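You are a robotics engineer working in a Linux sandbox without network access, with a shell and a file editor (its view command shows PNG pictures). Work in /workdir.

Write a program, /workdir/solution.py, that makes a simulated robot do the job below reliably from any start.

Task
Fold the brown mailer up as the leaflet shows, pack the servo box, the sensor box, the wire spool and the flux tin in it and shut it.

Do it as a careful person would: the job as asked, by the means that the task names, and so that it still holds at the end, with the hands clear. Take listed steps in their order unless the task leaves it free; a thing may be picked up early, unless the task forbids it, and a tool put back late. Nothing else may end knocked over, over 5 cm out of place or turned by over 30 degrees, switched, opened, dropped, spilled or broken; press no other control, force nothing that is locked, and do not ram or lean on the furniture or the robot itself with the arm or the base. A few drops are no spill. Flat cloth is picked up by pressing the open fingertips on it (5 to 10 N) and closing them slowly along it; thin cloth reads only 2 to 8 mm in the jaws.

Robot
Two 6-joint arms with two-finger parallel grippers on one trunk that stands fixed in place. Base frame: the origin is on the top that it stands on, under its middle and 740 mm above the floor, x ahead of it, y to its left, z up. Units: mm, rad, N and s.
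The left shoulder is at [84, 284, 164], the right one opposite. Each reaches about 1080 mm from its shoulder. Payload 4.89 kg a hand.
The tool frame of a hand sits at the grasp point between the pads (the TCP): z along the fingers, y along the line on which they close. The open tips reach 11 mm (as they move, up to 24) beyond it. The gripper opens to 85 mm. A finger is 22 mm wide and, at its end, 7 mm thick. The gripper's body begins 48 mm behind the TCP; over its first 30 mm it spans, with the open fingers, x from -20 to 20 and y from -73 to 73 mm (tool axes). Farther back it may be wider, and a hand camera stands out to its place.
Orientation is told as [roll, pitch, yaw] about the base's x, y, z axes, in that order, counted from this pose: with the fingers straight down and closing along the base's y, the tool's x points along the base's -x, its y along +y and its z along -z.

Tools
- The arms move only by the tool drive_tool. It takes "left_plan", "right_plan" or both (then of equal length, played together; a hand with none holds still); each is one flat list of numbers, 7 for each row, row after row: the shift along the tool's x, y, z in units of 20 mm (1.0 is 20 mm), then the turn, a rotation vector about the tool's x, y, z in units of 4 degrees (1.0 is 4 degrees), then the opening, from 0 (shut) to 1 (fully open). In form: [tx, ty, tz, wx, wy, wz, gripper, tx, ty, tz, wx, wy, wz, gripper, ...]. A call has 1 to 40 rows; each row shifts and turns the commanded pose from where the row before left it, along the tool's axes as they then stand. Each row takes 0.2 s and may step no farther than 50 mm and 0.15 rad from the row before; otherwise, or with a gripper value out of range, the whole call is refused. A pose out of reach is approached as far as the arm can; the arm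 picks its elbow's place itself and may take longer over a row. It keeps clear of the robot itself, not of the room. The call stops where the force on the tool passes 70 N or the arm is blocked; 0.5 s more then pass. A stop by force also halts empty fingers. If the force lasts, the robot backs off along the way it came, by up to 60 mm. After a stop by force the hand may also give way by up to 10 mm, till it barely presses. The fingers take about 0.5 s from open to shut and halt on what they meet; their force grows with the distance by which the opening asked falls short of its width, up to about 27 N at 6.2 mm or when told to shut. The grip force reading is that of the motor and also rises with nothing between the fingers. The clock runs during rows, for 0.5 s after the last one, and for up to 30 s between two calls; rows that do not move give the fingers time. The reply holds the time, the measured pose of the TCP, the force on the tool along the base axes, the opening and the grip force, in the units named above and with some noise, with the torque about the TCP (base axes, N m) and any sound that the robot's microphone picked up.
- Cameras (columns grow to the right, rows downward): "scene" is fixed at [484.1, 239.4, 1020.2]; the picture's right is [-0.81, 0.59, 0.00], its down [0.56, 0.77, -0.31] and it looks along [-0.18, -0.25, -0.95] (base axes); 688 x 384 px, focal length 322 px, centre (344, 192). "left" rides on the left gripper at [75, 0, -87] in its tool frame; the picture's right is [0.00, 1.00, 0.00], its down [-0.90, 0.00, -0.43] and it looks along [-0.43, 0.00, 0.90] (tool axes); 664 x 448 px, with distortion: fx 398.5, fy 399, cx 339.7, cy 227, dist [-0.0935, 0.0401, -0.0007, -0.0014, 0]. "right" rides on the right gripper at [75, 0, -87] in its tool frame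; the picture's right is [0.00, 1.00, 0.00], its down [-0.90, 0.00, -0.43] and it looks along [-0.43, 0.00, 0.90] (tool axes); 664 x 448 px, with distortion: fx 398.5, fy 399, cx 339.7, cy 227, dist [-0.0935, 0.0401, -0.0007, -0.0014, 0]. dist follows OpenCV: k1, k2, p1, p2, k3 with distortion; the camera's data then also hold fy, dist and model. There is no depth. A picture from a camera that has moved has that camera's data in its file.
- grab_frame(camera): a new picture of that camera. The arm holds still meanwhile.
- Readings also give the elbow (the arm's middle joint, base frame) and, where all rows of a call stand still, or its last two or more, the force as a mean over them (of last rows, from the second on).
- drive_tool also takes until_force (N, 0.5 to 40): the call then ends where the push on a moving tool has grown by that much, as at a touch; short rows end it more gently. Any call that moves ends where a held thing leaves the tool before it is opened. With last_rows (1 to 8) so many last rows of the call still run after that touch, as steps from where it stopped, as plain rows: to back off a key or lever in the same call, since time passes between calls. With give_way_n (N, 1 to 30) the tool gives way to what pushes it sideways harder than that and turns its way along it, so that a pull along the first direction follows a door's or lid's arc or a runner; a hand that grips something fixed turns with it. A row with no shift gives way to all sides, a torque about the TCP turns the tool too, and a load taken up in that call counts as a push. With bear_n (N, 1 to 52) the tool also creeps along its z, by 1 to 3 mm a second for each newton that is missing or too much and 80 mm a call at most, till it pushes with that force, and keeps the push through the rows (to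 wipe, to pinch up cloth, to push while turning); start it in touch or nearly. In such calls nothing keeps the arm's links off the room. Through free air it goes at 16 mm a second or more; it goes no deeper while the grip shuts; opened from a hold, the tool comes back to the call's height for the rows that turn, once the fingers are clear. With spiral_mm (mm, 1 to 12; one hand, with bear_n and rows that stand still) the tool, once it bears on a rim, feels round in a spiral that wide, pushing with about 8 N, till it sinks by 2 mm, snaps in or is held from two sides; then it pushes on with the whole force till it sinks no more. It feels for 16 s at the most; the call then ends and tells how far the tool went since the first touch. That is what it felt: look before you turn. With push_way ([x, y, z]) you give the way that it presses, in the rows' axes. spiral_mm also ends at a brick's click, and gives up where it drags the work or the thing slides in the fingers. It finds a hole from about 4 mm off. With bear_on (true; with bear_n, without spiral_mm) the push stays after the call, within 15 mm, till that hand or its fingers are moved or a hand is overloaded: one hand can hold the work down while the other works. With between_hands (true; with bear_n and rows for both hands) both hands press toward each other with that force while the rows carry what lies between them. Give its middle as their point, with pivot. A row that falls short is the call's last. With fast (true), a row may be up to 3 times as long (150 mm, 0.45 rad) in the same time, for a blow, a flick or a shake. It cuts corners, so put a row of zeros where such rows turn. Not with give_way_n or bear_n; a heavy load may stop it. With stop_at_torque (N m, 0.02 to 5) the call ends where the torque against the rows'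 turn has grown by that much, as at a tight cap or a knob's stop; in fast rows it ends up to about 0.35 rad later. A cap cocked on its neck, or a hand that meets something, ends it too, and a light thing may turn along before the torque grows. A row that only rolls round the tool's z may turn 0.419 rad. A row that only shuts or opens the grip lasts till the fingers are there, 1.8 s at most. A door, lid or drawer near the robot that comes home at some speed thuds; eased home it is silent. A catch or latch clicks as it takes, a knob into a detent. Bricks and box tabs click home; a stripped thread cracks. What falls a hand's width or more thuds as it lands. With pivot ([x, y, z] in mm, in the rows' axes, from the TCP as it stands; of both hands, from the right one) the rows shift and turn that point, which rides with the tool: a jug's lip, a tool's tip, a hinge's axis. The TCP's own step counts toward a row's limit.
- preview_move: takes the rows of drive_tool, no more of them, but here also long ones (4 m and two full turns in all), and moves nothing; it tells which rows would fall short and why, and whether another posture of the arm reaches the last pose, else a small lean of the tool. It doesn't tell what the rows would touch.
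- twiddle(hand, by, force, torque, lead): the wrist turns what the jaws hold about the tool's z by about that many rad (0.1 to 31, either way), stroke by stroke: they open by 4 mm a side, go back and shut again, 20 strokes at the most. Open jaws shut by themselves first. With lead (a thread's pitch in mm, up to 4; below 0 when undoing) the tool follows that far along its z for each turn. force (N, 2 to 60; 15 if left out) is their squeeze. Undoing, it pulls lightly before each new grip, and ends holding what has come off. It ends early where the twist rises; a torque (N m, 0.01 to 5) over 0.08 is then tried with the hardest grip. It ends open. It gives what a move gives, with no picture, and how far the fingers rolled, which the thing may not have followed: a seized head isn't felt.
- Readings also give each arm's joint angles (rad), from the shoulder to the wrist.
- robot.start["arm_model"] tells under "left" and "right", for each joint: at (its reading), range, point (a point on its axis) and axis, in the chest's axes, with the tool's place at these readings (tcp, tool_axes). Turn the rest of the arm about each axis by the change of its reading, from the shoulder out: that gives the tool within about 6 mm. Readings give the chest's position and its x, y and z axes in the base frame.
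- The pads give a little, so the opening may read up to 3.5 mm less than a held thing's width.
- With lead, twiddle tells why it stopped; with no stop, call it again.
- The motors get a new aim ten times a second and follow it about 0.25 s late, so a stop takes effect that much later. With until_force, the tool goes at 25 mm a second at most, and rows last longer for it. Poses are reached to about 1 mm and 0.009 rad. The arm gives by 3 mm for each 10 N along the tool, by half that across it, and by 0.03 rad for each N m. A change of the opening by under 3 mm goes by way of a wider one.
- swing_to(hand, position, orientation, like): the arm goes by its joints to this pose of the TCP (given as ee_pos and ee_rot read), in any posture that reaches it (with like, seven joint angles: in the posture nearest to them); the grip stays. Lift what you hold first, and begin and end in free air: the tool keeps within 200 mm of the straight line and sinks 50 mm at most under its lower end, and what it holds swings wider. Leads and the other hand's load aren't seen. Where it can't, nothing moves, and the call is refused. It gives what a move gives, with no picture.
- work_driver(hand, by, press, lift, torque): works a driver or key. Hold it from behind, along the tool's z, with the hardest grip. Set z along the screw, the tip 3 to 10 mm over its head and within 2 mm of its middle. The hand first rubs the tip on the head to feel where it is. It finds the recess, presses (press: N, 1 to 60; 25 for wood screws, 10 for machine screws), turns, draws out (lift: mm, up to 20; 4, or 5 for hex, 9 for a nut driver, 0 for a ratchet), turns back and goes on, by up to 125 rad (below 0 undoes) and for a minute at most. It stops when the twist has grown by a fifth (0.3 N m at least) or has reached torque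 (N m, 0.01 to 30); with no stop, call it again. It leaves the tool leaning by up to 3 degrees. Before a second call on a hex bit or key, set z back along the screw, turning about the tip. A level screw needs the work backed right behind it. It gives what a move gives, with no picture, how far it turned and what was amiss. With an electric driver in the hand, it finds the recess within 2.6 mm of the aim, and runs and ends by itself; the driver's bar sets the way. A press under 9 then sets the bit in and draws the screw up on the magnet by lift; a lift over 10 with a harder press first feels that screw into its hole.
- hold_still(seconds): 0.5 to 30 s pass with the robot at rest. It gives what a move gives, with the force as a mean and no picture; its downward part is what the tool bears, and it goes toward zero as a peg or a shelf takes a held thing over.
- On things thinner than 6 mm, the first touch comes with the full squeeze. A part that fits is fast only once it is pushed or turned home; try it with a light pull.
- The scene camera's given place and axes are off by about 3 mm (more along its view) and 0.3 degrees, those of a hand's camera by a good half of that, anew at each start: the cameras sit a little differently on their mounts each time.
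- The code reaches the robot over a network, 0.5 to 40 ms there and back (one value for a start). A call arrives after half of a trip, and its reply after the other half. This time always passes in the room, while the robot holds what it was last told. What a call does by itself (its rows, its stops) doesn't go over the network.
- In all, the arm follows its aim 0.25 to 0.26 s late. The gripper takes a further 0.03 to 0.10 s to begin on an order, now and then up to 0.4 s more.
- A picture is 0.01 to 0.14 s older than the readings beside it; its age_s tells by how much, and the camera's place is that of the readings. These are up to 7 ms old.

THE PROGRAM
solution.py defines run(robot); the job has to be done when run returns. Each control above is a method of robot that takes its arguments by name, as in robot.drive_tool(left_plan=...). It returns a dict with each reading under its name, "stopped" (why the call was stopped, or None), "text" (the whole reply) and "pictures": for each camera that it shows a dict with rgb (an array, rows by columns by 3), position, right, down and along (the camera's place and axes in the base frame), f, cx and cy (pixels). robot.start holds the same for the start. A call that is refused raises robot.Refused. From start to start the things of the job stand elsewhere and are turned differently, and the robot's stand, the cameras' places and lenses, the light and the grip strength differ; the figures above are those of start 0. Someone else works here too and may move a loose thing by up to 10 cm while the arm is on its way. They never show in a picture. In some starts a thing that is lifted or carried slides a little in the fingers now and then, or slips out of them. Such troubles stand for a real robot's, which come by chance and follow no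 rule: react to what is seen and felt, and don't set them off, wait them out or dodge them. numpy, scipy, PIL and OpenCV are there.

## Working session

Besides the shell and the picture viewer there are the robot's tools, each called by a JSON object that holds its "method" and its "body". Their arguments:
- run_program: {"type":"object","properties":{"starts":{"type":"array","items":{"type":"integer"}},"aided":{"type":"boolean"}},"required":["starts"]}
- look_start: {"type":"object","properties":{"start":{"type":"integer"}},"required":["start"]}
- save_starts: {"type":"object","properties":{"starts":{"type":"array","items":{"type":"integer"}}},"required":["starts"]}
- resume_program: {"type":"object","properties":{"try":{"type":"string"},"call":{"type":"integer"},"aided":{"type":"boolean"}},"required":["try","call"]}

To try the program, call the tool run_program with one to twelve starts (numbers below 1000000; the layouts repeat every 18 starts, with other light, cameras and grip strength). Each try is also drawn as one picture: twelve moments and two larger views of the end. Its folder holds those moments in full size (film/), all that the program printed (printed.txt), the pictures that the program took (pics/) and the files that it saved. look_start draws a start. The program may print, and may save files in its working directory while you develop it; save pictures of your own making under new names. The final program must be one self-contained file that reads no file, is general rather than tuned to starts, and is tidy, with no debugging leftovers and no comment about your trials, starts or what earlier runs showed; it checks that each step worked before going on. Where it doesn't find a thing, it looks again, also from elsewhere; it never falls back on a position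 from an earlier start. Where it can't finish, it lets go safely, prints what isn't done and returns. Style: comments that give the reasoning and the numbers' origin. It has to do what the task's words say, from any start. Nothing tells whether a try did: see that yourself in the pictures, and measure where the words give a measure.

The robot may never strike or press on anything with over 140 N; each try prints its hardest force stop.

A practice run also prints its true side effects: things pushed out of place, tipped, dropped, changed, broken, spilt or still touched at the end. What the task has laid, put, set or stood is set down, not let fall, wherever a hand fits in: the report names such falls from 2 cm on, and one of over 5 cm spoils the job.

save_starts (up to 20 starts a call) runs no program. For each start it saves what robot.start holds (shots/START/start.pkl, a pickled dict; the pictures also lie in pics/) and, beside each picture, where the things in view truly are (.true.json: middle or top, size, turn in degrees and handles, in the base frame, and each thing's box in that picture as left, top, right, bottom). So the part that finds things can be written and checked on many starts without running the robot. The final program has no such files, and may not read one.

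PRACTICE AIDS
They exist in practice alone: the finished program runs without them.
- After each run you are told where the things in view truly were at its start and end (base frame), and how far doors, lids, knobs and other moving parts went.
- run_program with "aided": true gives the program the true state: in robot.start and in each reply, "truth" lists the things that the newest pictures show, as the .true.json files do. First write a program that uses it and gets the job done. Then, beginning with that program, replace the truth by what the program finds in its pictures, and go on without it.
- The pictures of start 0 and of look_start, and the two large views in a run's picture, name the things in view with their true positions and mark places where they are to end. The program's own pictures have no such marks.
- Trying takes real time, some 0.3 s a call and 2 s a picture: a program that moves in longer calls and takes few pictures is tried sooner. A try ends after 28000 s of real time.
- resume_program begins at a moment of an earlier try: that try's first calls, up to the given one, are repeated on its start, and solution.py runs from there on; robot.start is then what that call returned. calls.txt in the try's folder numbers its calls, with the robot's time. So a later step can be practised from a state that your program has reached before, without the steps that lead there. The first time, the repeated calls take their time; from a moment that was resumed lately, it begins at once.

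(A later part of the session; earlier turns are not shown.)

```bash
cd /workdir && cat src/52_view.py src/54_room.py src/56_fit.py
```

```text
# ---------------------------------------------------------------------------- pictures
MAST_BALLS = np.vstack([MAST_FOOT, [(*(POLE_START + t * POLE_WAY), POLE_RADIUS) for t in np.arange(0, 1100, 22.0)]])


def ramp(values, low, high):
    return np.clip((values - low) / (high - low), 0, 1)


def hidden(eye, rays, balls, radii):
    """Which unit rays from an eye meet one of the balls. Those round the eye itself are left out."""
    offsets = balls - eye
    far = length(offsets) > radii + 14
    return (rays @ offsets[far].T > np.sqrt(_dot(offsets, offsets) - np.minimum(radii, length(offsets)) ** 2 + 1e-6)[far]).any(-1)


class View:
    """A picture without its lens's distortion and its colour cast, sorted by colour.

    Colours are told by two logarithmic ratios, which do not change with brightness. Against the robot's own
    grey parts, green over red and blue over green read about (0.16, -0.04) on the table and
    (-0.15, -0.22) on card; the packing board is a little richer than card."""

    def __init__(self, picture, balls, radii, camera):
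        self.camera, self.eye = camera, np.array(picture["position"], float)
        self.axes = np.array([picture[name] for name in ("right", "down", "along")], float)
        self.focal = np.array([picture["f"], picture.get("fy", picture["f"])], float)
        self.centre = np.array([picture["cx"], picture["cy"]]) - 0.5
        rgb = np.ascontiguousarray(picture["rgb"][..., :3])
        if "dist" in picture:
            lens = np.array([[self.focal[0], 0, self.centre[0]], [0, self.focal[1], self.centre[1]], [0, 0, 1]])
            rgb = cv2.undistort(rgb, lens, np.array(picture["dist"], float))
        self.size = rgb.shape[1::-1]
        balls, radii = np.vstack([balls, MAST_BALLS[:, :3]]), np.r_[radii, MAST_BALLS[:, 3]]
        rays = self.rays(4)
        self.free = 1 - self.enlarged(hidden(self.eye, rays, balls, radii + 4))
        self.free[[0, 1, -2, -1]], self.free[:, [0, 1, -2, -1]] = 0, 0
        logs = np.log(cv2.GaussianBlur(rgb.astype(np.float32), (0, 0), 0.8) + 4)
        ratios = np.diff(logs, axis=2)
        grey = self.enlarged(hidden(self.eye, rays, balls[:-len(MAST_BALLS)], 0.55 * radii[:-len(MAST_BALLS)])) > 0.5
        self.ratios = ratios - (np.median(ratios[grey], 0) if grey.sum() > 300 else 0)
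        self.light = logs.mean(2) - 4
        a, b = self.ratios[..., 0], self.ratios[..., 1]
        warmth, off_hue = -0.56 * a - 0.83 * b, np.abs(0.83 * a - 0.56 * b)
        self.brown = ramp(warmth, 0.07, 0.19) * ramp(off_hue - 0.25 * warmth, 0.14, 0.06) * ramp(warmth, 0.85, 0.7)
        self.green = ramp(a, 0.05, 0.11) * ramp(b - 0.5 * a, 0.04, -0.02)
        # Cut edges show their flutes, so they stand out from the card behind them by contrast.
        mean, square = [cv2.GaussianBlur(self.light ** power, (0, 0), np.clip(1.1 * self.focal[0] / self.eye[2], 1.2, 3))
                        for power in (1, 2)]
        self.contrast = np.sqrt(np.abs(square - mean ** 2))

    def corrected(self, offset):
        """This view with its camera shifted (mm) and turned (degrees), both in its own axes."""
        view = copy.copy(self)
        view.eye, view.axes = self.eye + offset[:3] @ self.axes, self.axes @ turn(offset[3:] @ self.axes, 1).T
        return view

    def rays(self, step):
        """Unit rays through the middles of blocks of pixels."""
        columns, rows = [(np.arange(n // step) + 0.5) * n / (n // step) - 0.5 for n in self.size]
        pixels = (np.stack(np.meshgrid(columns, rows), -1) - self.centre) / self.focal
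        return unit(pixels @ self.axes[:2] + self.axes[2])

    def enlarged(self, blocks):
        return cv2.resize(blocks.astype(np.float32), self.size)

    def project(self, points):
        local = (points - self.eye) @ self.axes.T
        return local[..., :2] / np.maximum(local[..., 2:], 1e-2) * self.focal + self.centre

    def read_all(self, images, points):
        """The values of some images where these points appear, 0 outside of them."""
        pixels = self.project(points).clip(-9, 4000).astype(np.float32)
        count = pixels[..., 0].size
        rows = np.resize(pixels, (count // 1000 + 1, 1000, 2))
        return [cv2.remap(image.astype(np.float32, copy=False), rows, None, cv2.INTER_LINEAR).ravel()[:count].reshape(pixels.shape[:-1])
                for image in images]

    def read(self, image, points):
        return self.read_all([image], points)[0]

    def read_card(self, points):
        return self.read_all([self.brown, self.contrast, self.free], points)

    def outline(self, points):
        """The hull of some points' images, for OpenCV's drawing with 4 bits of fraction."""
        return cv2.convexHull(np.round(16 * self.project(points).clip(-4000, 4000)).astype(np.int32))

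    def without(self, points):
        """This view, but for what the hull of these points hides."""
        view = copy.copy(self)
        if ((points - self.eye) @ self.axes[2]).min() > 1:
            view.free = cv2.fillConvexPoly(self.free.copy(), self.outline(points), 0, shift=4)
        return view


# ---------------------------------------------------------------------------- finding the room
# Sizes as measured in the pictures.
TABLE = np.array([850.0, 1200.0])
BOARD, BOARD_TOP = np.array([190.0, 240.0]), 8.0
LEAFLET_WIDTH, LEAFLET_FOOT, LEAFLET_SLOPE = 420.0, 96.0, np.array([0, 170.0, 265.0])
MAP_REACH = 1250.0


def top_view(views, evidence, cell, height=0.0):
    """The views' mean evidence on a level plane, as a square map round the base frame's origin (rows along x)."""
    steps = np.arange(-MAP_REACH, MAP_REACH + cell / 2, cell)
    points = np.stack([*np.meshgrid(steps, steps, indexing="ij"), np.full((len(steps),) * 2, height)], -1)
    total = sum(view.read(evidence(view) * view.free, points) for view in views)
    return total / np.maximum(sum(view.read(view.free, points) for view in views), 1)


def best_place(evidence, cell, outlines, yaws, border=0.0):
    """The (x, y, yaw) at which some outlines gather most evidence on a map while a border round
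    them gathers least, and the mean evidence that they gather there."""
    half = int((max(length(np.asarray(o)).max() for o in outlines) + border) / cell) + 2
    rows, columns = [np.flatnonzero((evidence > 0.3).any(axis)) for axis in (1, 0)]
    if not len(rows):
        return np.zeros(3), 0.0
    corner = np.maximum([rows[0] - half, columns[0] - half], 0)
    evidence, best = evidence[corner[0]:rows[-1] + half, corner[1]:columns[-1] + half].astype(np.float32), (-np.inf,)
    for yaw in yaws:
        shape = np.zeros((2 * half + 1,) * 2, np.float32)
        for outline in outlines:
            corners = (np.asarray(outline) @ turn(EZ, yaw)[:2, :2].T / cell + half)[:, ::-1]
            cv2.fillConvexPoly(shape, np.round(16 * corners).astype(np.int32), 1, shift=4)
        around = cv2.dilate(shape, np.ones((2 * int(border / cell) + 1,) * 2)) - shape
        scores = cv2.filter2D(evidence, -1, shape - 0.7 * around, borderType=cv2.BORDER_CONSTANT) / shape.sum()
        best = max(best, (scores.max(), yaw, np.unravel_index(scores.argmax(), scores.shape)))
    return np.array([*((corner + best[2]) * cell - MAP_REACH), best[1]]), best[0]


def climb(score, start, steps, rounds=4):
    """A local maximum of a function of arrays of places, by grids that get finer."""
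    offsets = np.array(sorted(itertools.product((-1, 0, 1), repeat=len(start)), key=np.count_nonzero))
    place, steps = np.array(start, float), np.array(steps, float)
    for _ in range(40):
        scores = score(place + offsets * steps)
        place = place + offsets[scores.argmax()] * steps
        if scores.argmax() == 0:
            steps, rounds = steps / 2, rounds - 1
            if not rounds:
                break
    return place, scores.max()


def centred(size):
    return rectangle(-size[0] / 2, size[0] / 2, -size[1] / 2, size[1] / 2)


def find_table(views):
    # What is neither green nor brown may still lie on the table, so it counts for less.
    evidence = top_view(views, lambda v: v.green + 0.4 * v.brown - 0.5 * (1 - v.green - v.brown), 10.0)
    yaw = best_place(evidence, 10.0, [centred(TABLE)], range(0, 180, 4))[0][2]
    place = best_place(evidence, 10.0, [centred(TABLE)], yaw + np.arange(-3, 3.1, 0.5))[0]
    return Slab(place * [1, 1, 0], turn(EZ, place[2]), centred(TABLE), 0.0)


def leaflet_slab(place):
    axes = turn(EZ, place[2])
    up = axes @ unit(LEAFLET_SLOPE)
    return Slab(place * [1, 1, 0] - LEAFLET_FOOT * axes[:, 1], np.column_stack([axes[:, 0], up, np.cross(axes[:, 0], up)]),
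                rectangle(-LEAFLET_WIDTH / 2, LEAFLET_WIDTH / 2, 0, length(LEAFLET_SLOPE)), 5.0)


def find_leaflet(views, table):
    """The leaflet leans back on its stand. It has to hide the table wherever that looks white, and nowhere where it looks green."""
    maps = []
    for view in views:
        rays = view.rays(4)
        on_table = view.enlarged(table.distance(view.eye + rays * (view.eye[2] / np.maximum(-rays[..., 2:], 1e-3))) < 1)
        green = view.green * view.free > 0.5
        table_light = np.median(view.light[green]) if green.sum() > 2000 else np.median(view.light) - 0.6
        white = (1 - view.green - view.brown) * ramp(view.light - table_light, 0.2, 0.45)
        maps.append(cv2.GaussianBlur(((white * on_table - 1.5 * view.green) * view.free).astype(np.float32), (0, 0), 3))

    def score(places, count):
        across, up = np.meshgrid(*[(np.arange(n) + 0.5) / n for n in (count + count // 3, count)])
        face = np.outer(across.ravel() - 0.5, EX) * LEAFLET_WIDTH + np.outer(up.ravel(), LEAFLET_SLOPE) - LEAFLET_FOOT * EY
        points, axes = placed(places, face)
        normals, total = axes @ unit(np.cross(EX, LEAFLET_SLOPE)), 0
        for view, image in zip(views, maps):
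            # Each point stands for as much of the table as its piece of the leaflet hides.
            rays = points - view.eye
            area = np.abs(_dot(rays, normals[:, None])) / length(rays) * np.minimum(view.eye[2] / np.maximum(-rays[..., 2], 1), 2) ** 2
            total = total + (view.read(image, points) * area).mean(1)
        return total

    spots = [table.at(x, y)[:2] for x in np.arange(-330, 331, 44) for y in np.arange(-400, 401, 50)]
    facing = np.degrees(np.arctan2(*table.axes[1::-1, 0])) + 90
    places = np.array([(*spot, facing + side + off) for spot in spots for side in (0, 180) for off in range(-45, 46, 15)])
    starts = places[np.argsort(-score(places, 6))[:4]]
    return max((climb(lambda p: score(p, 18), start, (20, 20, 6)) for start in starts), key=lambda found: found[1])


def brown_map(views, table, height):
    def evidence(view):
        return view.brown - view.green - 0.3 * (1 - view.green - view.brown)
    steps = np.arange(-MAP_REACH, MAP_REACH + 2.5, 5.0)
    near = table.distance(np.stack([*np.meshgrid(steps, steps, indexing="ij"), np.zeros((len(steps),) * 2)], -1)) < 150
    return top_view(views, evidence, 5.0, height) * near


def find_blank(views, table):
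    outlines = [panel[3] for panel in PANELS.values()]
    return best_place(brown_map(views, table, CARD), 5.0, outlines, range(0, 360, 5), 15.0)


def find_board(views, table, mailer):
    for slab in mailer.slabs().values():
        views = [view.without(slab.corners()) for view in views]
    return best_place(brown_map(views, table, BOARD_TOP), 5.0, [centred(BOARD)], range(0, 180, 4), 15.0)


def walls_by(table, leaflet, board):
    """The table stands in a corner of the room: one wall is behind the leaflet, the other at the packing board's end."""
    walls = []
    for axis, toward in ((0, heading(leaflet[2] + 90)), (1, board * [1, 1, 0] - table.origin)):
        out = table.axes[:, axis] * np.sign(table.axes[:, axis] @ toward)
        walls.append(Slab(table.origin + out * (TABLE[axis] / 2 + 500), np.column_stack([np.cross(EZ, out), EZ, out]),
                          rectangle(-3000, 3000, -100, 2000), 500.0))
    return walls


# ---------------------------------------------------------------------------- fitting the mailer
# A state is x, y, one angle for each panel (that of the floor is the mailer's yaw), and for each
# camera the shift and the turn by which it sits otherwise on its mount than it is thought to.
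NAMES = list(PANELS)
SLOT = {name: 2 + i for i, name in enumerate(NAMES)}
SHAPE = 2 + len(NAMES)
CAMERA_SLOTS = {camera: SHAPE + 6 * i + np.arange(6) for i, camera in enumerate(HANDS + ("scene",))}
CREASE_AXES = np.array([EZ if parent is None else (way[1], -way[0], 0) for parent, _, way, _ in PANELS.values()])
LABEL_CORNER = np.array([-220, -120])


def state_of(mailer):
    return np.r_[mailer.place, [mailer.folds[name] for name in NAMES[1:]], np.zeros(18)]


def mailer_of(state):
    return Mailer(*state[:3], {**FLAT, **dict(zip(NAMES[1:], state[3:]))})


def spreads(place, creases, hand_cameras=0.1, special=()):
    """Standard deviations for a state. Cameras are rated against the scene camera's 3 mm and 0.3 degrees."""
    spread = np.r_[place, place, place / 2.5, np.full(SHAPE - 3, creases),
                   np.outer([hand_cameras, hand_cameras, 1], [3, 3, 3, 0.3, 0.3, 0.3]).ravel()]
    for name, value in dict(special).items():
        spread[SLOT[name]] = value
    return spread


def panel_frames(states):
    """The origins and axes that fold_up gives the panels, for an array of states."""
    axes = Rotation.from_rotvec((np.radians(states[:, 2:SHAPE, None]) * CREASE_AXES).reshape(-1, 3)).as_matrix()
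    axes = axes.reshape(len(states), len(NAMES), 3, 3)
    origins = np.full(axes.shape[:3], CARD / 2)
    origins[:, 0, :2] = states[:, :2]
    for i, (parent, crease, _, _) in enumerate(PANELS.values()):
        if parent:
            j = NAMES.index(parent)
            axes[:, i] = axes[:, j] @ axes[:, i]
            origins[:, i] = origins[:, j] + (axes[:, j] - axes[:, i]) @ [*crease, 0]
    return origins, axes


def _labels():
    """Which panel each square mm of the blank belongs to."""
    points = np.stack(np.meshgrid(*[np.arange(n) + 0.5 for n in (440, 402)], [0], indexing="ij"), -1)[:, :, 0]
    points += [*LABEL_CORNER, CARD / 2]
    labels = np.full(points.shape[:2], -1, np.int8)
    for i, slab in enumerate(fold_up(FLAT).values()):
        labels[slab.distance(points) < 0] = i
    return labels


LABELS = _labels()


def label_at(x, y):
    return LABELS[(x - LABEL_CORNER[0]).clip(0, 439).astype(int), (y - LABEL_CORNER[1]).clip(0, 401).astype(int)]


class Spots:
    """Points on the panels, each with a way along its rim and one out over it."""

    def __init__(self, rows):
        rows = np.array(rows, float)
        self.panel, self.cut = rows[:, 0].astype(int), rows[:, 7] > 0
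        self.vectors = np.dstack([rows[:, 1:7].reshape(-1, 3, 2), np.zeros((len(rows), 3))])
        self.first = np.searchsorted(self.panel, np.arange(len(NAMES) + 1))

    def placed(self, origins, axes):
        """The points, both their ways and their panels' normals, for arrays of panel frames."""
        vectors = np.concatenate([self.vectors[a:b] @ np.swapaxes(axes[:, i, None], -1, -2)
                                  for i, (a, b) in enumerate(zip(self.first, self.first[1:]))], 1)
        return origins[:, self.panel] + vectors[:, :, 0], vectors[:, :, 1], vectors[:, :, 2], axes[..., 2][:, self.panel]


def _rim_spots(spacing):
    rows = []
    for i, (name, slab) in enumerate(fold_up(FLAT).items()):
        kin = [NAMES.index(other) for other in NAMES if PANELS[other][0] == name or PANELS[name][0] == other]
        for a, b, out in zip(slab.outline, np.roll(slab.outline, -1, 0), slab.normals):
            count = max(round(length(b - a) / spacing), 1)
            for x, y in a + np.outer((np.arange(count) + 0.5) / count, b - a):
                notch, tab = name == "front" and abs(x) < 14 and y < -100, abs(x) > INNER_END - 1 and 15 < abs(y) < 45
                if not notch and not tab:
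                    rows.append((i, x, y, *unit(b - a), *out, label_at(*([x, y] + 1.5 * out)) not in kin))
    return Spots(rows)


def _face_spots(spacing):
    grid = np.array(list(itertools.product(np.arange(-210, 211, spacing), np.arange(-105, 277, spacing))), float)
    return Spots([(i, x, y, 1, 0, 0, 1, 0) for i in range(len(NAMES)) for x, y in grid[label_at(*grid.T) == i]])


RIMS, FACES = _rim_spots(13.0), _face_spots(20)


class Sighting:
    """How the rims lie before an eye, for arrays of panel frames: the outermost line of each, the way
    across it, and whether it shows against the room (clear) or as a cut edge against other card (inner)."""

    def __init__(self, eye, origins, axes):
        points, along, out, normals = RIMS.placed(origins, axes)
        rays = points - eye
        self.range = length(rays)
        across = np.cross(along, rays / self.range[..., None])
        self.weight = length(across)
        self.across = across * (np.where(_dot(across, out) < 0, -1, 1) / (self.weight + 1e-9))[..., None]
        facing = _dot(normals, self.across)
        self.corner = points + normals * (CARD / 2 * np.sign(facing))[..., None]
        self.cut_width = CARD * np.abs(facing) * (_dot(out, rays) < 0)
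        # What would a ray meet that just misses the rim?
        probes = (self.corner + 3.5 * self.across - eye).astype(np.float32)
        seen_from = np.einsum("bpi,bpij->jbp", eye - origins, axes).astype(np.float32)[:, :, None]
        ways = probes @ np.transpose(axes, (3, 0, 2, 1)).astype(np.float32)
        with np.errstate(divide="ignore", invalid="ignore"):
            share = np.nan_to_num(-seen_from[2] / ways[2]).clip(-9, 9)
        met = (label_at(*(seen_from[:2] + share * ways[:2])) == np.arange(len(NAMES))) & (share > 0)
        behind = (np.where(met, share, np.inf).min(-1) - 1) * self.range
        self.clear = np.isinf(behind)
        self.inner = ~self.clear & (behind > -3) & RIMS.cut


def face_evidence(views, origins, axes):
    """How much of the card, in spots, lies on brown and how much on other colours."""
    points, _, _, normals = FACES.placed(origins, axes)
    on_brown = off_brown = 0
    for view in views:
        brown, _, free = view.read_card(points)
        seen = free * np.abs(_dot(normals, unit(points - view.eye)))
        on_brown, off_brown = on_brown + _dot(seen, brown), off_brown + _dot(seen, 1 - brown)
    return on_brown, off_brown


def stray_share(views, state):
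    on_brown, off_brown = face_evidence(views, *panel_frames(state[None]))
    return off_brown[0] / (on_brown[0] + off_brown[0] + 10)


def likeness(views, states, reach=3.5):
    """Scores of states: each rim counts for them where it shows within this reach, and against them where it does not."""
    frames = panel_frames(states)
    total = -1.5 * face_evidence(views, *frames)[1]
    for view in views:
        seen = Sighting(view.eye, *frames)
        inside, outside, middle = [view.read_card(seen.corner + by[..., None] * seen.across)
                                   for by in (np.array(-reach), np.array(reach), -seen.cut_width / 2)]
        signs = seen.clear * (inside[0] - outside[0] - 0.35) + seen.inner * (ramp(middle[1], 0.03, 0.13) - 0.4)
        total += (signs * seen.weight * np.minimum(inside[2], outside[2])).sum(1)
    return total


class Rims:
    """The rim spots for one state, and how they move for a unit of each of its numbers."""
    ERROR = 3.0  # mm for one spot; the errors along a rim go together, so it is set well above the scatter

    def __init__(self, state):
        origins, axes = panel_frames(state + 0.01 * np.eye(SHAPE + 1, len(state), -1))
        points = RIMS.placed(origins, axes)[0]
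        self.frames, self.points, self.motions = (origins[:1], axes[:1]), points[0], (points[1:] - points[0]) / 0.01

    def slopes(self, camera, eye, axes, across):
        """How far each spot seems to move across its rim for a unit of each number of the state."""
        slopes = np.zeros((SHAPE + 18, len(across)))
        slopes[:SHAPE] = _dot(self.motions, across)
        slopes[CAMERA_SLOTS[camera]] = -np.vstack([axes @ across.T, np.radians(axes @ np.cross(self.points - eye, across).T)])
        return slopes

    def promise(self, camera, eye, axes, shown):
        """The information that a picture from there would bring, if it showed these spots."""
        seen = Sighting(eye, *self.frames)
        slopes = self.slopes(camera, eye, axes, seen.across[0])
        return slopes * (shown * seen.weight[0] * (seen.clear[0] + 0.25 * seen.inner[0]) / self.ERROR ** 2) @ slopes.T

    def measure(self, view, reach):
        """The normal equations that pull the spots onto the nearest edges in a picture, and
        how much of the outline was found there and how much should have been."""
        seen = Sighting(view.eye, *self.frames)
        use = np.flatnonzero(seen.clear[0] | seen.inner[0])
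        clear, across, pixel = seen.clear[0, use], seen.across[0, use], np.median(seen.range) / view.focal[0]
        step = max(0.5, pixel / 2)
        offsets = np.arange(-3 - int(1.5 * reach / step), 4 + int(1.5 * reach / step)) * step
        middle = seen.corner[0, use] - across * (~clear * seen.cut_width[0, use] / 2)[:, None]
        brown, contrast, free = view.read_card(middle[:, None] + offsets[:, None] * across[:, None])
        signs, offsets = np.where(clear[:, None], brown[:, :-4] - brown[:, 4:], np.sqrt(contrast[:, 2:-2] / 0.2)), offsets[2:-2]
        peak = (signs * np.exp(-0.5 * (offsets / (1.5 * reach)) ** 2)).argmax(1)
        height = signs[np.arange(len(use)), peak]
        near = np.maximum(signs - 0.7 * height[:, None], 0) * (np.abs(offsets - offsets[peak, None]) < 4.1 * step)
        miss = near @ offsets / (near.sum(1) + 1e-9)
        shown = seen.weight[0, use] * (free.min(1) > 0.9)
        trust = ramp(height, 0.4, 0.65) / (1 + (miss / (0.6 * reach)) ** 2)
        weight = shown * trust * np.where(clear, 1, 0.4) / (self.ERROR ** 2 + (2 * pixel) ** 2)
        slopes = self.slopes(view.camera, view.eye, view.axes, seen.across[0])[:, use]
        return (slopes * weight @ slopes.T, slopes @ (weight * miss),
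                (shown * clear) @ np.column_stack([ramp(height, 0.3, 0.5), np.ones(len(use))]))


Fit = collections.namedtuple("Fit", "state information sigma match")


def sigmas(information):
    return np.sqrt(np.diag(np.linalg.inv(information)))


def refined(views, state, expected, spread, reaches=(6, 4, 2.5, 2)):
    """Gauss-Newton steps against a prior. A fit's match is the share of its outline that the pictures bear out."""
    for reach in reaches:
        rims = Rims(state)
        matrix, pull, found = map(sum, zip(*[rims.measure(view.corrected(state[CAMERA_SLOTS[view.camera]]), reach) for view in views]))
        matrix = matrix + np.diag(spread ** -2.0)
        state = state + np.linalg.solve(matrix, pull + (expected - state) / spread ** 2)
    return Fit(state, matrix, sigmas(matrix), (found[0] + 3) / (found[1] + 3))


def scanned(views, state, name, limits):
    """The state with the best angle for one crease; a panel that hangs on it may turn along or keep its direction."""
    slot, options = SLOT[name], []
    child = [SLOT[other] for other in NAMES if PANELS[other][0] == name and PANELS[other][2] == PANELS[name][2]]
    lever = length(Rims(state).motions[slot]).max()  # mm for a degree
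    for angle in np.r_[state[slot], np.arange(limits[name][0], limits[name][1] + 1, 5 / lever)]:
        options.append(state.copy())
        options[-1][slot] = angle
        if child and NAMES[child[0] - 2] in limits and abs(angle - state[slot]) < 25:
            options.append(options[-1].copy())
            options[-1][child] -= angle - state[slot]
    options = np.array(options)
    return options[np.argmax(likeness(views, options) - 0.01 * length(options - state))]


def fitted(views, guesses, limits, spread):
    """The best fit that starts from one of some guessed states. The creases in limits are searched over
    their whole ranges, all else only within the prior's spread."""
    fits = []
    for guess in guesses:
        state = guess.copy()
        state[:3] = refined(views, guess, guess, spreads(spread[0], 0.01), (8, 5)).state[:3]
        for name in sorted(limits, key=NAMES.index) * min(len(limits), 2):
            state = scanned(views, state, name, limits)
        searched = np.isin(np.arange(len(state)), [SLOT[name] for name in limits])
        fits.append(refined(views, state, np.where(searched, state, guess), spread))
    return fits[np.argmax(likeness(views, np.array([fit.state for fit in fits]), 2.5))]


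def relocated(views, state, reach, swivel):
    """The state at the place, within so many mm and degrees, where the mailer best fits the pictures."""
    def states(places):
        return np.column_stack([places, np.tile(state[3:], (len(places), 1))])

    steps = np.arange(-reach, reach + 1, 12.0)
    places = state[:3] + np.array(list(itertools.product(steps, steps, np.arange(-swivel, swivel + 1, 8.0))))
    spots = FACES.placed(*panel_frames(states(np.zeros((1, 3)))))[0][0, ::2]
    scores = np.zeros(len(places))
    for some, view in itertools.product(np.array_split(np.arange(len(places)), len(places) // 500 + 1), views):
        scores[some] += view.read((view.brown - 0.7) * view.free, placed(places[some], spots)[0]).sum(1)
    starts = []
    for _ in range(3):
        starts.append(places[scores.argmax()])
        scores[length((places - starts[-1]) * [1, 1, 2]) < 30] = -np.inf
    return states(max((climb(lambda p: likeness(views, states(p), 7.0), start, (6, 6, 3), 2) for start in starts),
                      key=lambda found: found[1])[0][None])[0]
```

```bash
cd /workdir && cat src/58_things.py; sed -n 1,300p src/60_moves.py
```

```text
# ---------------------------------------------------------------------------- the things to pack
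def ring(radius, z, count=20):
    return np.array([radius * heading(angle) + z * EZ for angle in np.arange(count) * 360 / count])


def frame(half_x, half_y, z):
    corners = np.array(rectangle(-half_x, half_x, -half_y, half_y))
    points = np.linspace(corners, np.roll(corners, -1, 0), 6, endpoint=False).reshape(-1, 2)
    return np.column_stack([points, np.full(len(points), z)])


class Thing:
    """A small box or a round thing, known by its colour: a hue and a least saturation in the plane of a
    View's two ratios. Its marks are rings of points that have to show that colour, or must not."""

    def __init__(self, name, size, hue, saturation, spot, coloured=None):
        self.name, self.size, self.hue, self.saturation, self.spot = name, np.array(size, float), hue, saturation, spot
        self.round, self.width, self.height = coloured is not None, size[0], size[2]
        self.place, self.foot, self.packed = None, BOARD_TOP, False
        if self.round:  # only a ring of the top, between two radii, has the colour
            inner, outer = coloured
            marks = [(ring(outer - 1.5, self.height), 1), (ring(outer + 1.5, self.height), -1)]
            marks += [(ring(inner + 1.5, self.height), 1), (ring(inner - 1.5, self.height), -1)] * (inner > 0)
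        else:
            marks = [(frame(*(self.size[:2] / 2 - 1.5 * sign), z), sign) for sign in SIDES for z in (0, self.height)]
        self.marks = np.vstack([points for points, _ in marks])
        self.signs = np.concatenate([np.full(len(points), sign) for points, sign in marks])

    def slab(self):
        outline = ring(self.width / 2, 0, 12)[:, :2] if self.round else centred(self.size)
        return Slab([*self.place[:2], self.foot + self.height / 2], turn(EZ, self.place[2]), outline, self.height / 2)

    def colour(self, view, pixel):
        """Where a view has this thing's colour, with the white label of a box filled in; a pixel is so many mm."""
        a, b = view.ratios[..., 0], view.ratios[..., 1]
        off_hue = np.abs(wrap(np.degrees(np.arctan2(b, a)) - self.hue[0]))
        image = ramp(off_hue, 1.3 * self.hue[1], self.hue[1]) * ramp(np.hypot(a, b), 0.8 * self.saturation, 1.2 * self.saturation)
        image = (image * view.free).astype(np.float32)
        return image if self.round else cv2.morphologyEx(image, cv2.MORPH_CLOSE, np.ones((int(9 / pixel) * 2 + 1,) * 2))

    def scores(self, view, image, points):
        """For arrays of marks: the share of the coloured ones that show the colour, less that of the others."""
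        values, free = view.read_all([image, view.free], points)
        shares = [(values * free)[..., side].sum(-1) / np.maximum(free[..., side].sum(-1), 0.6 * side.sum())
                  for side in (self.signs > 0, self.signs < 0)]
        return shares[0] - shares[1]

    def sought(self, view, support):
        """The best (score, place, foot) in a view. support gives the height of what lies under a point, or None off the table."""
        def on_plane(pixel, z):
            ray = (pixel - view.centre) / view.focal @ view.axes[:2] + view.axes[2]
            return view.eye + ray * (z - view.eye[2]) / min(ray[2], -0.05)

        pixel = length(on_plane(view.centre, self.height) - view.eye) / view.focal[0]
        image, best = self.colour(view, pixel), (0.0, None, None)
        _, _, sizes, middles = cv2.connectedComponentsWithStats((image > 0.5).astype(np.uint8))
        blobs = [i for i in np.argsort(-sizes[:, 4]) if i and sizes[i, 4] * pixel ** 2 > 80]
        for middle in middles[blobs[:5]]:
            foot = support(on_plane(middle, self.height + CARD))
            if foot is None:
                continue
            start = on_plane(middle, foot + self.height * (1 if self.round else 0.6))[:2]
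            places = [np.r_[start, yaw] for yaw in ([0] if self.round else range(0, 180, 45))]
            for blur in (3.0, 0.8):
                soft = cv2.GaussianBlur(image, (0, 0), max(blur / pixel, 0.5))
                score, place = max((climb(lambda p: self.scores(view, soft, placed(p, self.marks)[0] + foot * EZ), place,
                                          blur * np.array([1, 1, 0 if self.round else 3]), 2)[::-1] for place in places),
                                   key=lambda found: found[0])
                places = [place]
            best = max(best, (score, place, foot), key=lambda found: found[0])
        return best

    def slide_in(self, view, p, R):
        """How far this thing lies off the middle of the upright fingers that hold it, along the tool's x."""
        image, slides = self.colour(view, 0.3), np.arange(-14, 14.1, 0.5)
        marks = p - (tip_reach(self.width) + GRIP_HEIGHT) * EZ + self.marks @ np.array([R[:, 1], R[:, 0], EZ])
        scores = self.scores(view, cv2.GaussianBlur(image, (0, 0), 3), marks + slides[:, None, None] * R[:, 0])
        return slides[np.argmax(scores - 0.005 * np.abs(slides))]


def things_to_pack():
    """The boxes lie side by side in the middle of the floor and go in first, for the fingers need
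    the room at their ends; the round things then stand there, and are held from front and back."""
    return [Thing("servo box", (52, 36, 18), (43, 28), 0.36, (0, -18)),
            Thing("sensor box", (50, 34, 17), (180, 24), 0.42, (0, 26)),
            Thing("wire spool", (38, 38, 18), (-99, 13), 0.55, (-51, 1), coloured=(13.7, 19)),
            Thing("flux tin", (39, 39, 17), (-42, 17), 0.33, (51, 1), coloured=(0, 17.7))]

# ---------------------------------------------------------------------------- moves
TIP = np.array([11.0, 4.7, 23.8])  # half width, half thickness and reach of the shut fingertips


# A crease that is held for some seconds keeps this share of its bend and springs back by the rest.
SET_SHARE = 0.59
GRIP_HEIGHT = 5.0  # of the fingertips above the foot of a thing that they pick up


class Move:
    """One way for one hand to do a piece of work, as key poses in the mailer's frame. It comes
    in from free air at the first key and is back in free air at the last.

    A key is (position, axes, folds): folds are the crease angles that the mailer has then."""

    def __init__(self, keys, opening=0.0, touches=(), cost=0.0, clamps=False, **details):
        self.p, self.R = np.array([k[0] for k in keys]), np.array([k[1] for k in keys])
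        self.folds = [k[2] for k in keys]
        self.openings = np.broadcast_to(opening, len(keys))
        self.opening, self.touches, self.cost, self.clamps = self.openings.max(), touches, cost, clamps
        self.snug = 0.0  # how much the gripper's balls overstate it in a place where it is known to fit
        self.entry = self.p, self.R  # differs for a hold that moves its panel once it has it
        self.__dict__.update(details)

    def poses(self, mailer, entering=False):
        return list(zip(*mailer.to_base(*(self.entry if entering else (self.p, self.R)))))


def card_slack(slabs, p, R, opening, touches=()):
    """By how much a gripper keeps more than its due gap from the card and the table. Its pads
    are left out for the panels that they are meant to touch, and for those that lie flat."""
    balls, radii = place_gripper(p, R, opening)
    raised = {name: slab for name, slab in slabs.items() if slab.corners()[:, 2].max() > CARD}
    free = [slab for name, slab in raised.items() if name not in touches]
    touched = [slab for name, slab in raised.items() if name in touches]
    heights = balls[..., 2] - radii
    return np.minimum.reduce([slab_gap(free, balls, radii) - CARD_GAP,
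                              slab_gap(touched, balls[..., PAD_BALLS:, :], radii[PAD_BALLS:]),
                              heights[..., PAD_BALLS:].min(-1) - CARD - CARD_GAP,
                              10 * (heights.min(-1) + 1.5)])


def tip_against(R, point, way, opening=0.0, finger=0):
    """The TCP position at which the fingertips, pushing that way, just touch a point: both of
    them shut, or one (at plus or minus y) of the open hand."""
    along, half = R.T[:2] @ way, TIP[:2] / [1, 1 + abs(finger)]
    corner = R[:, :2] @ (half * np.tanh(4 * along))
    corner += way * (half @ np.abs(along) - corner @ way)
    return point - corner - R @ [0, finger * (opening / 2 + half[1]), tip_reach(opening)]


def flap_tool(outward, lean=0.0, sideways=0.0, spin=0.0):
    """Tool axes for work on a flap: the flat side of the fingers faces the flap, the wrist
    leans away from it and sideways along its crease."""
    out = heading(outward)
    return turn(np.cross(EZ, out), lean) @ turn(out, sideways) @ tool_axes(outward + spin)


def pushing(folds, slab, way, edge, R, overlap, rides, *finger):
    """The key at which the fingers push a panel at the point edge of its free rim, reaching
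    past the rim by overlap. If the rim rides on fingers that stand steeper than the panel,
    the overlap is taken along them."""
    rim, inward = slab.at(*edge, -CARD / 2), slab.axes[:, 2]
    along = slab.axes[:, :2] @ way
    if rides and R[:, 2] @ inward < 0:
        across = np.cross(along, inward)
        along = -unit(R[:, 2] - across * (R[:, 2] @ across))
        inward = np.cross(across, along)
    return tip_against(R, rim - overlap * along, inward, *finger), R, folds


def backed_off(key, by, folds=None):
    """The key moved by a vector, or by a distance back along the fingers."""
    p, R, own = key
    return p + (by if np.ndim(by) else -by * R[:, 2]), R, folds or own


def pressing(tips, R, opening, cost, folds=None, touches=()):
    key = tips - tip_reach(opening) * R[:, 2], R, folds
    above = backed_off(key, 8 * EZ)
    return Move([backed_off(above, 90), backed_off(above, 30), above, key], opening, touches, cost)


def presses(name, xs, ys, opening):
    """Ways to hold the blank by pressing a panel on the table with both fingertips, which are
    spread so that it cannot swivel round them."""
    moves, panel = [], fold_up(FLAT)[name]
    for x, y, side, lean in itertools.product(xs, ys, range(0, 360, 30), (0, 15, -15, 28, -28, 40, -40)):
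        R = tool_axes(side, lean, side)
        tips = np.array([x, y, CARD + TIP[0] * abs(np.sin(np.radians(lean)))])
        both = tips[:2] + np.outer(SIDES, R[:2, 1]) * opening / 2
        if (both @ panel.normals.T - panel.offsets).max() < -12:
            moves.append(pressing(tips, R, opening, abs(lean) / 20))
    return moves


def clamps(points, along, opening, leans=(0, 15, 30, -15, -30)):
    """Ways to hold the mailer by gripping an upright wall that runs along a heading, with the fingertips
    at one of some points."""
    moves = []
    for point, camera, lean in itertools.product(points, (0, 180), leans):
        R = tool_axes(along + camera, lean, along)
        key = point - TIP[2] * R[:, 2], R, None
        moves.append(Move([backed_off(key, 100), backed_off(key, 55), backed_off(key, 15), key], opening,
                          cost=abs(lean) / 25, clamps=True))
    return moves


def ear_clamps(folds, s):
    """The back wall sags under the lid, and then its ears stand too high for a side flap to be rolled over
    them. These holds take it by one ear and set it upright."""
    holds = clamps([(s * EAR_X, y, 24) for y in (26, 36)], 90, 24, (0, -10, -20, -30, -40))
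    crease, sag = np.array([0, WALL_Y, CARD / 2]), turn(EX, folds["back"] - 90)
    for hold in holds:
        hold.entry = crease + (hold.p - crease) @ sag.T, sag @ hold.R
    return holds


ON_FLOOR = presses("floor", (-54, -27, 0, 27, 54), (-28, 0, 28), 54)
ON_SIDE_FLAPS = [hold for s in SIDES for hold in presses(("inner", s), (s * 185,), (-10, 10), 54)]
ON_LID = presses("lid", (-30, 0, 30), (180, 200), 54)
ON_FRONT = clamps([(x, -WALL_Y, 28) for x in (-50, -28, 28, 50)], 0, 26)
ON_DOUBLE_WALL = {s: clamps([(s * DOUBLE_WALL_X, y, 28) for y in (0, -20, 20)], 90, 36) for s in SIDES}


def picks(folds, names, edges, angle, newtons):
    """Ways to start a flap that lies flat: the fingertips press on its rim, toward its crease
    (or pair of creases), and take it up by friction. The lift itself is done by feel."""
    moves, out = [], np.array([*PANELS[names[-1]][2], 0.0])
    outward, raised = np.degrees(np.arctan2(out[1], out[0])), {**folds, **{n: angle / len(names) for n in names}}
    crease = np.mean([PANELS[n][1] for n in names], 0)
    for edge, sideways, spin in itertools.product(edges, (0, 12, -12, 24, -24), (0, 180)):
        R = flap_tool(outward, 0, sideways, spin)
        low = np.array([0, 0, TIP[1] * abs(np.sin(np.radians(sideways)))]) - TIP[2] * R[:, 2] + TIP[0] * out
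        start = np.array([*edge, 0.0]) + low + 6 * out + 6 * EZ, R, folds
        end = fold_up(raised)[names[-1]].at(*edge, -CARD / 2) + low, R, raised
        free = backed_off(end, 28 * out)
        moves.append(Move([backed_off(start, 60 * EZ), start, end, free, backed_off(free, 40 * EZ)], touches=names,
                          cost=abs(sideways) / 12, angle=angle, out=out, radius=(edge - crease) @ out[:2], newtons=newtons))
    return moves


def between(folds, changes, count):
    """So many steps of folds, ending at the changed ones."""
    return [{**folds, **{name: folds[name] + t * (angle - folds[name]) for name, angle in changes.items()}}
            for t in np.arange(1, count + 1) / count]


def sweeps(stages, peak, ways, touches, rides=True, heights=None, leave=16, turn_within=1.8, opening=0.0):
    """Moves that push a flap through a list of stages, each (folds, the panel pushed, how far
    from the flap's rim), and pause at the peak one. Each way is (a point of the rim, the
    tool's axes at the start and at the peak, a cost)."""
    slabs = [fold_up(folds)[name] for folds, name, _ in stages]
    way = PANELS[stages[0][1]][2]
    first_push, last_push = slabs[0].axes[:, 2], slabs[-1].axes[:, 2]
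    normals = np.array([slab.axes[:, 2] for slab in slabs])
    turned = np.r_[0, np.cumsum(length(np.diff(normals, axis=0)))]
    turned = np.minimum(turned / min(turn_within, 0.75 * turned[peak]), 1)
    moves = []
    for edge, first, last, cost in ways:
        twist = Rotation.from_matrix(last @ first.T).as_rotvec()
        tools = Rotation.from_rotvec(turned[:, None] * twist).as_matrix() @ first
        finger = -np.sign(first[:2, 1] @ way) if opening else 0
        keys = [pushing(folds, slab, way, edge, R, overlap, rides, opening, finger)
                for (folds, _, overlap), slab, R in zip(stages, slabs, tools)]
        if heights is not None:
            keys = [(p * [1, 1, 0] + EZ * (h + TIP @ np.abs(R[2])), R, folds) for (p, R, folds), h in zip(keys, heights)]
        near = backed_off(keys[0], -16 * unit(first_push * [1, 1, 0] if first_push[2] > 0 else first_push))
        free = backed_off(keys[-1], -leave * last_push)
        moves.append(Move([backed_off(near, 60), near] + keys + [free, backed_off(free, 70)], opening, touches,
                          cost=cost, peak=peak + 2))
    return moves


def stages_of(name, overlap, folds, changes, count, last_overlap=None):
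    overlaps = np.linspace(overlap, overlap if last_overlap is None else last_overlap, count + 1)[1:]
    return [(f, name, o) for f, o in zip(between(folds, changes, count), overlaps)]


# A wall stays upright only after it was bent to 150 degrees. From 135 on its ears meet the side
# flaps and have to bend backward, which takes 11 N; the arm gives by 3 degrees' worth under that.
WALL_OVERBEND, EARS_FOULED = 153.0, -30.0


def overbent(folds, wall):
    return {**folds, wall: WALL_OVERBEND, **{(wall + " ear", s): EARS_FOULED for s in SIDES}}


def sprung_back(folds, before):
    return {name: SET_SHARE * angle if angle != before[name] else angle for name, angle in folds.items()}


def front_pushes(folds):
    """At the end the fingertips slide toward the crease, so that they press nearly straight down."""
    over, peak = {**folds, "front": 130}, overbent(folds, "front")
    there = [(folds, "front", 11)] + stages_of("front", 11, folds, over, 8) + stages_of("front", 11, over, peak, 3, 19)
    back = stages_of("front", 19, peak, sprung_back(peak, folds), 4, 11)
    ways = [((x, -WALL_Y - WALL_HEIGHT), *[flap_tool(-90, lean, sideways, spin)] * 2, abs(sideways) / 12 + abs(lean - 15) / 20)
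            for x, lean, sideways, spin in itertools.product((-50, -30, 30, 50), (0, 15, 30), (0, 20, -20), (0, 180))]
    return sweeps(there + back, len(there) - 1, ways, ["front"])


LID_STOPPED = 82.0  # how steep the lid stands while it leans on the holding hand


def _lid_raised(folds, count, angle):
    """A push on the far end of a chain of panels bends the crease with the longest lever, and the
    others only give a little."""
    loaded = {**folds, "back": folds["back"] + 12, "lid": folds["lid"] + 9, "tuck": folds["tuck"] + 4}
    return [(folds, "tuck", 15), (loaded, "tuck", 15)] + stages_of("tuck", 15, loaded, {**loaded, "back": angle}, count)


def _lid_ways(leans, spins):
    return [((x, TUCK_END), flap_tool(90, lean, sideways, spin), flap_tool(90, last_lean, sideways, spin),
             abs(sideways) / 20 + abs(x) / 40)
            for x, (lean, last_lean), sideways, spin in itertools.product((0, -35, 35), leans, (0, 20, -20), spins)]


def back_raises(folds):
    """The back wall is raised by the lid and the tuck flap on it."""
    there = _lid_raised(folds, 8, 92)
    back = stages_of("tuck", 15, there[-1][0], {**folds, "back": SET_SHARE * 92}, 4)
    return sweeps(there + back, len(there) - 1, _lid_ways(((0, 0), (12, 12), (25, 25)), (0, 180)), ["tuck", "lid"])


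def back_overbends(folds):
    """The fingertips stand the lid up, slide down it and overbend the wall itself. The holding hand
    stops the lid meanwhile, so that it is bent backward and stays out of the way from then on."""
    there = _lid_raised(folds, 3, 84)
    up, slid = there[-1][0], {**folds, "back": 96, "lid": -4}
    over = {**slid, "back": 130, "lid": LID_STOPPED - 130}
    peak = {**overbent(folds, "back"), "lid": LID_STOPPED - WALL_OVERBEND}
    rest = sprung_back(peak, folds)
    eased = {**rest, "back": 120}
    there += ([({**up, "back": 88, "lid": 6}, "lid", 58), ({**slid, "back": 92, "lid": 2}, "lid", 110), (slid, "back", 174)]
              + stages_of("back", 174, slid, over, 3) + stages_of("back", 174, over, peak, 3, 184))
    back = (stages_of("back", 184, peak, eased, 3, 174) + [(eased, "lid", 130)] + stages_of("lid", 70, eased, rest, 3))
    return sweeps(there + back, len(there) - 1, _lid_ways(((25, 38), (38, 38), (25, 46), (38, 46)), (0, 30, -30, 90, -90)),
                  ["tuck", "lid", "back"], leave=50)


def lid_stops(folds):
    """Ways to press on the floor with shut fingers so that the lid meets the hand at about that steepness."""
    holds = []
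    for x, y, camera, lean, side in itertools.product((-40, 0, 40), (-21, -14, -7, 0), range(-150, 0, 30), (15, 22, 30), (-60, -90, -120)):
        R = tool_axes(camera, lean, side)
        holds.append(pressing(np.array([x, y, CARD + TIP[:2] @ np.abs(R[2, :2])]), R, 0.0, lean / 40))
    balls = place_gripper(np.array([h.p[3] for h in holds]), np.array([h.R[3] for h in holds]), 0.0)
    gaps = [slab_gap([slabs[name] for name in ("back", "lid", "tuck")], *balls)
            for slabs in (fold_up({**folds, "back": 150, "lid": steep - 150}) for steep in LID_STOPPED + np.array([-20, -10, 0, 10]))]
    return [hold for hold, gap in zip(holds, np.transpose(gaps)) if gap[:3].min() > 0 > gap[3]]


def ear_pushes(folds, name, angle=150):
    """An ear is pushed low down and with sinking fingertips, or it would pull its wall over backward."""
    s, toward, peak = name[1], np.sign(PANELS[name][1][1]), {**folds, name: angle}
    stages = ([(folds, name, 13)] + stages_of(name, 13, folds, peak, 10)
              + stages_of(name, 13, peak, sprung_back(peak, folds), 3))
    out, inward = (0 if s > 0 else 180), -s * toward
    leans = [(lean, aside) * 2 for lean, aside in ((0, 0), (15, 0), (28, 0), (40, 0), (20, 50), (20, -50))]
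    leans += [(lean, 0, 25, 45) for lean in (0, 20, 35)]
    ways = [((s * 141.5, toward * 74), tool_axes(side, lean, out + inward * aside), tool_axes(side, last_lean, out + inward * last_aside),
             (lean + last_lean) / 60) for (lean, aside, last_lean, last_aside), side in itertools.product(leans, range(0, 360, 30))]
    return sweeps(stages, 10, ways, [name], rides=False, heights=[20] * 7 + list(np.linspace(18, 8, 7)))


ROLL_OPENING, ASTRIDE = 56.0, 34.0


def _side_raised(folds, s, count):
    outer, top, inner = ("outer", s), ("top", s), ("inner", s)
    loaded = {**folds, outer: max(folds[outer], 12) + 2, top: folds[top] + 6, inner: folds[inner] + 5}
    return [(loaded, inner, 14)] + stages_of(inner, 14, loaded, {outer: 90}, count)


def side_raises(folds, s):
    """The side flap comes up about its innermost crease till it meets the ears."""
    there = _side_raised(folds, s, 6)
    back = stages_of(("inner", s), 14, there[-1][0], sprung_back(there[-1][0], folds), 3)
    ways = [((s * INNER_END, y), *[flap_tool(90 - 90 * s, lean, s * sideways, spin) for lean in (30, last_lean)],
             abs(sideways) / 12 + abs(y) / 12)
            for y, last_lean, sideways, spin in itertools.product((0, -12), (0, 15), (0, 12, 24, -12), (0, 180))]
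    return sweeps(there + back, len(there) - 1, ways, [("inner", s), ("top", s)])


def side_rolls(folds, s):
    """The inner finger of the open hand rolls the flap over the ears and down into the box. Pushed close to
    its creases, the flap bends at the first of them as far as it can; as it sinks, the finger drags toward
    its rim, which keeps the outer wall drawn in. Then the hand stands astride the double wall."""
    top, inner = ("top", s), ("inner", s)
    there = [(folds, inner, 14)] + _side_raised(folds, s, 3)
    for changes, overlaps, count in (({top: 92, inner: 14}, (14, 28), 5), ({top: 97, inner: 56}, (28, 8), 5)):
        there += stages_of(inner, overlaps[0], there[-1][0], changes, count, overlaps[1])
    ways = [((s * INNER_END, y), *[turn(EX, sideways) @ tool_axes(camera, lean, 90 - 90 * s) for lean in (first_lean, 0)],
             abs(sideways) / 12 + abs(y) / 12)
            for y, first_lean, sideways, camera in itertools.product((0, -10), (30, 20), (0, 10, 20, -10), (90, -90))]
    moves = []
    for move in sweeps(there, len(there) - 1, ways, [], turn_within=3.3, opening=ROLL_OPENING):
        keys = list(zip(move.p, move.R, move.folds))[:move.peak + 1]
```

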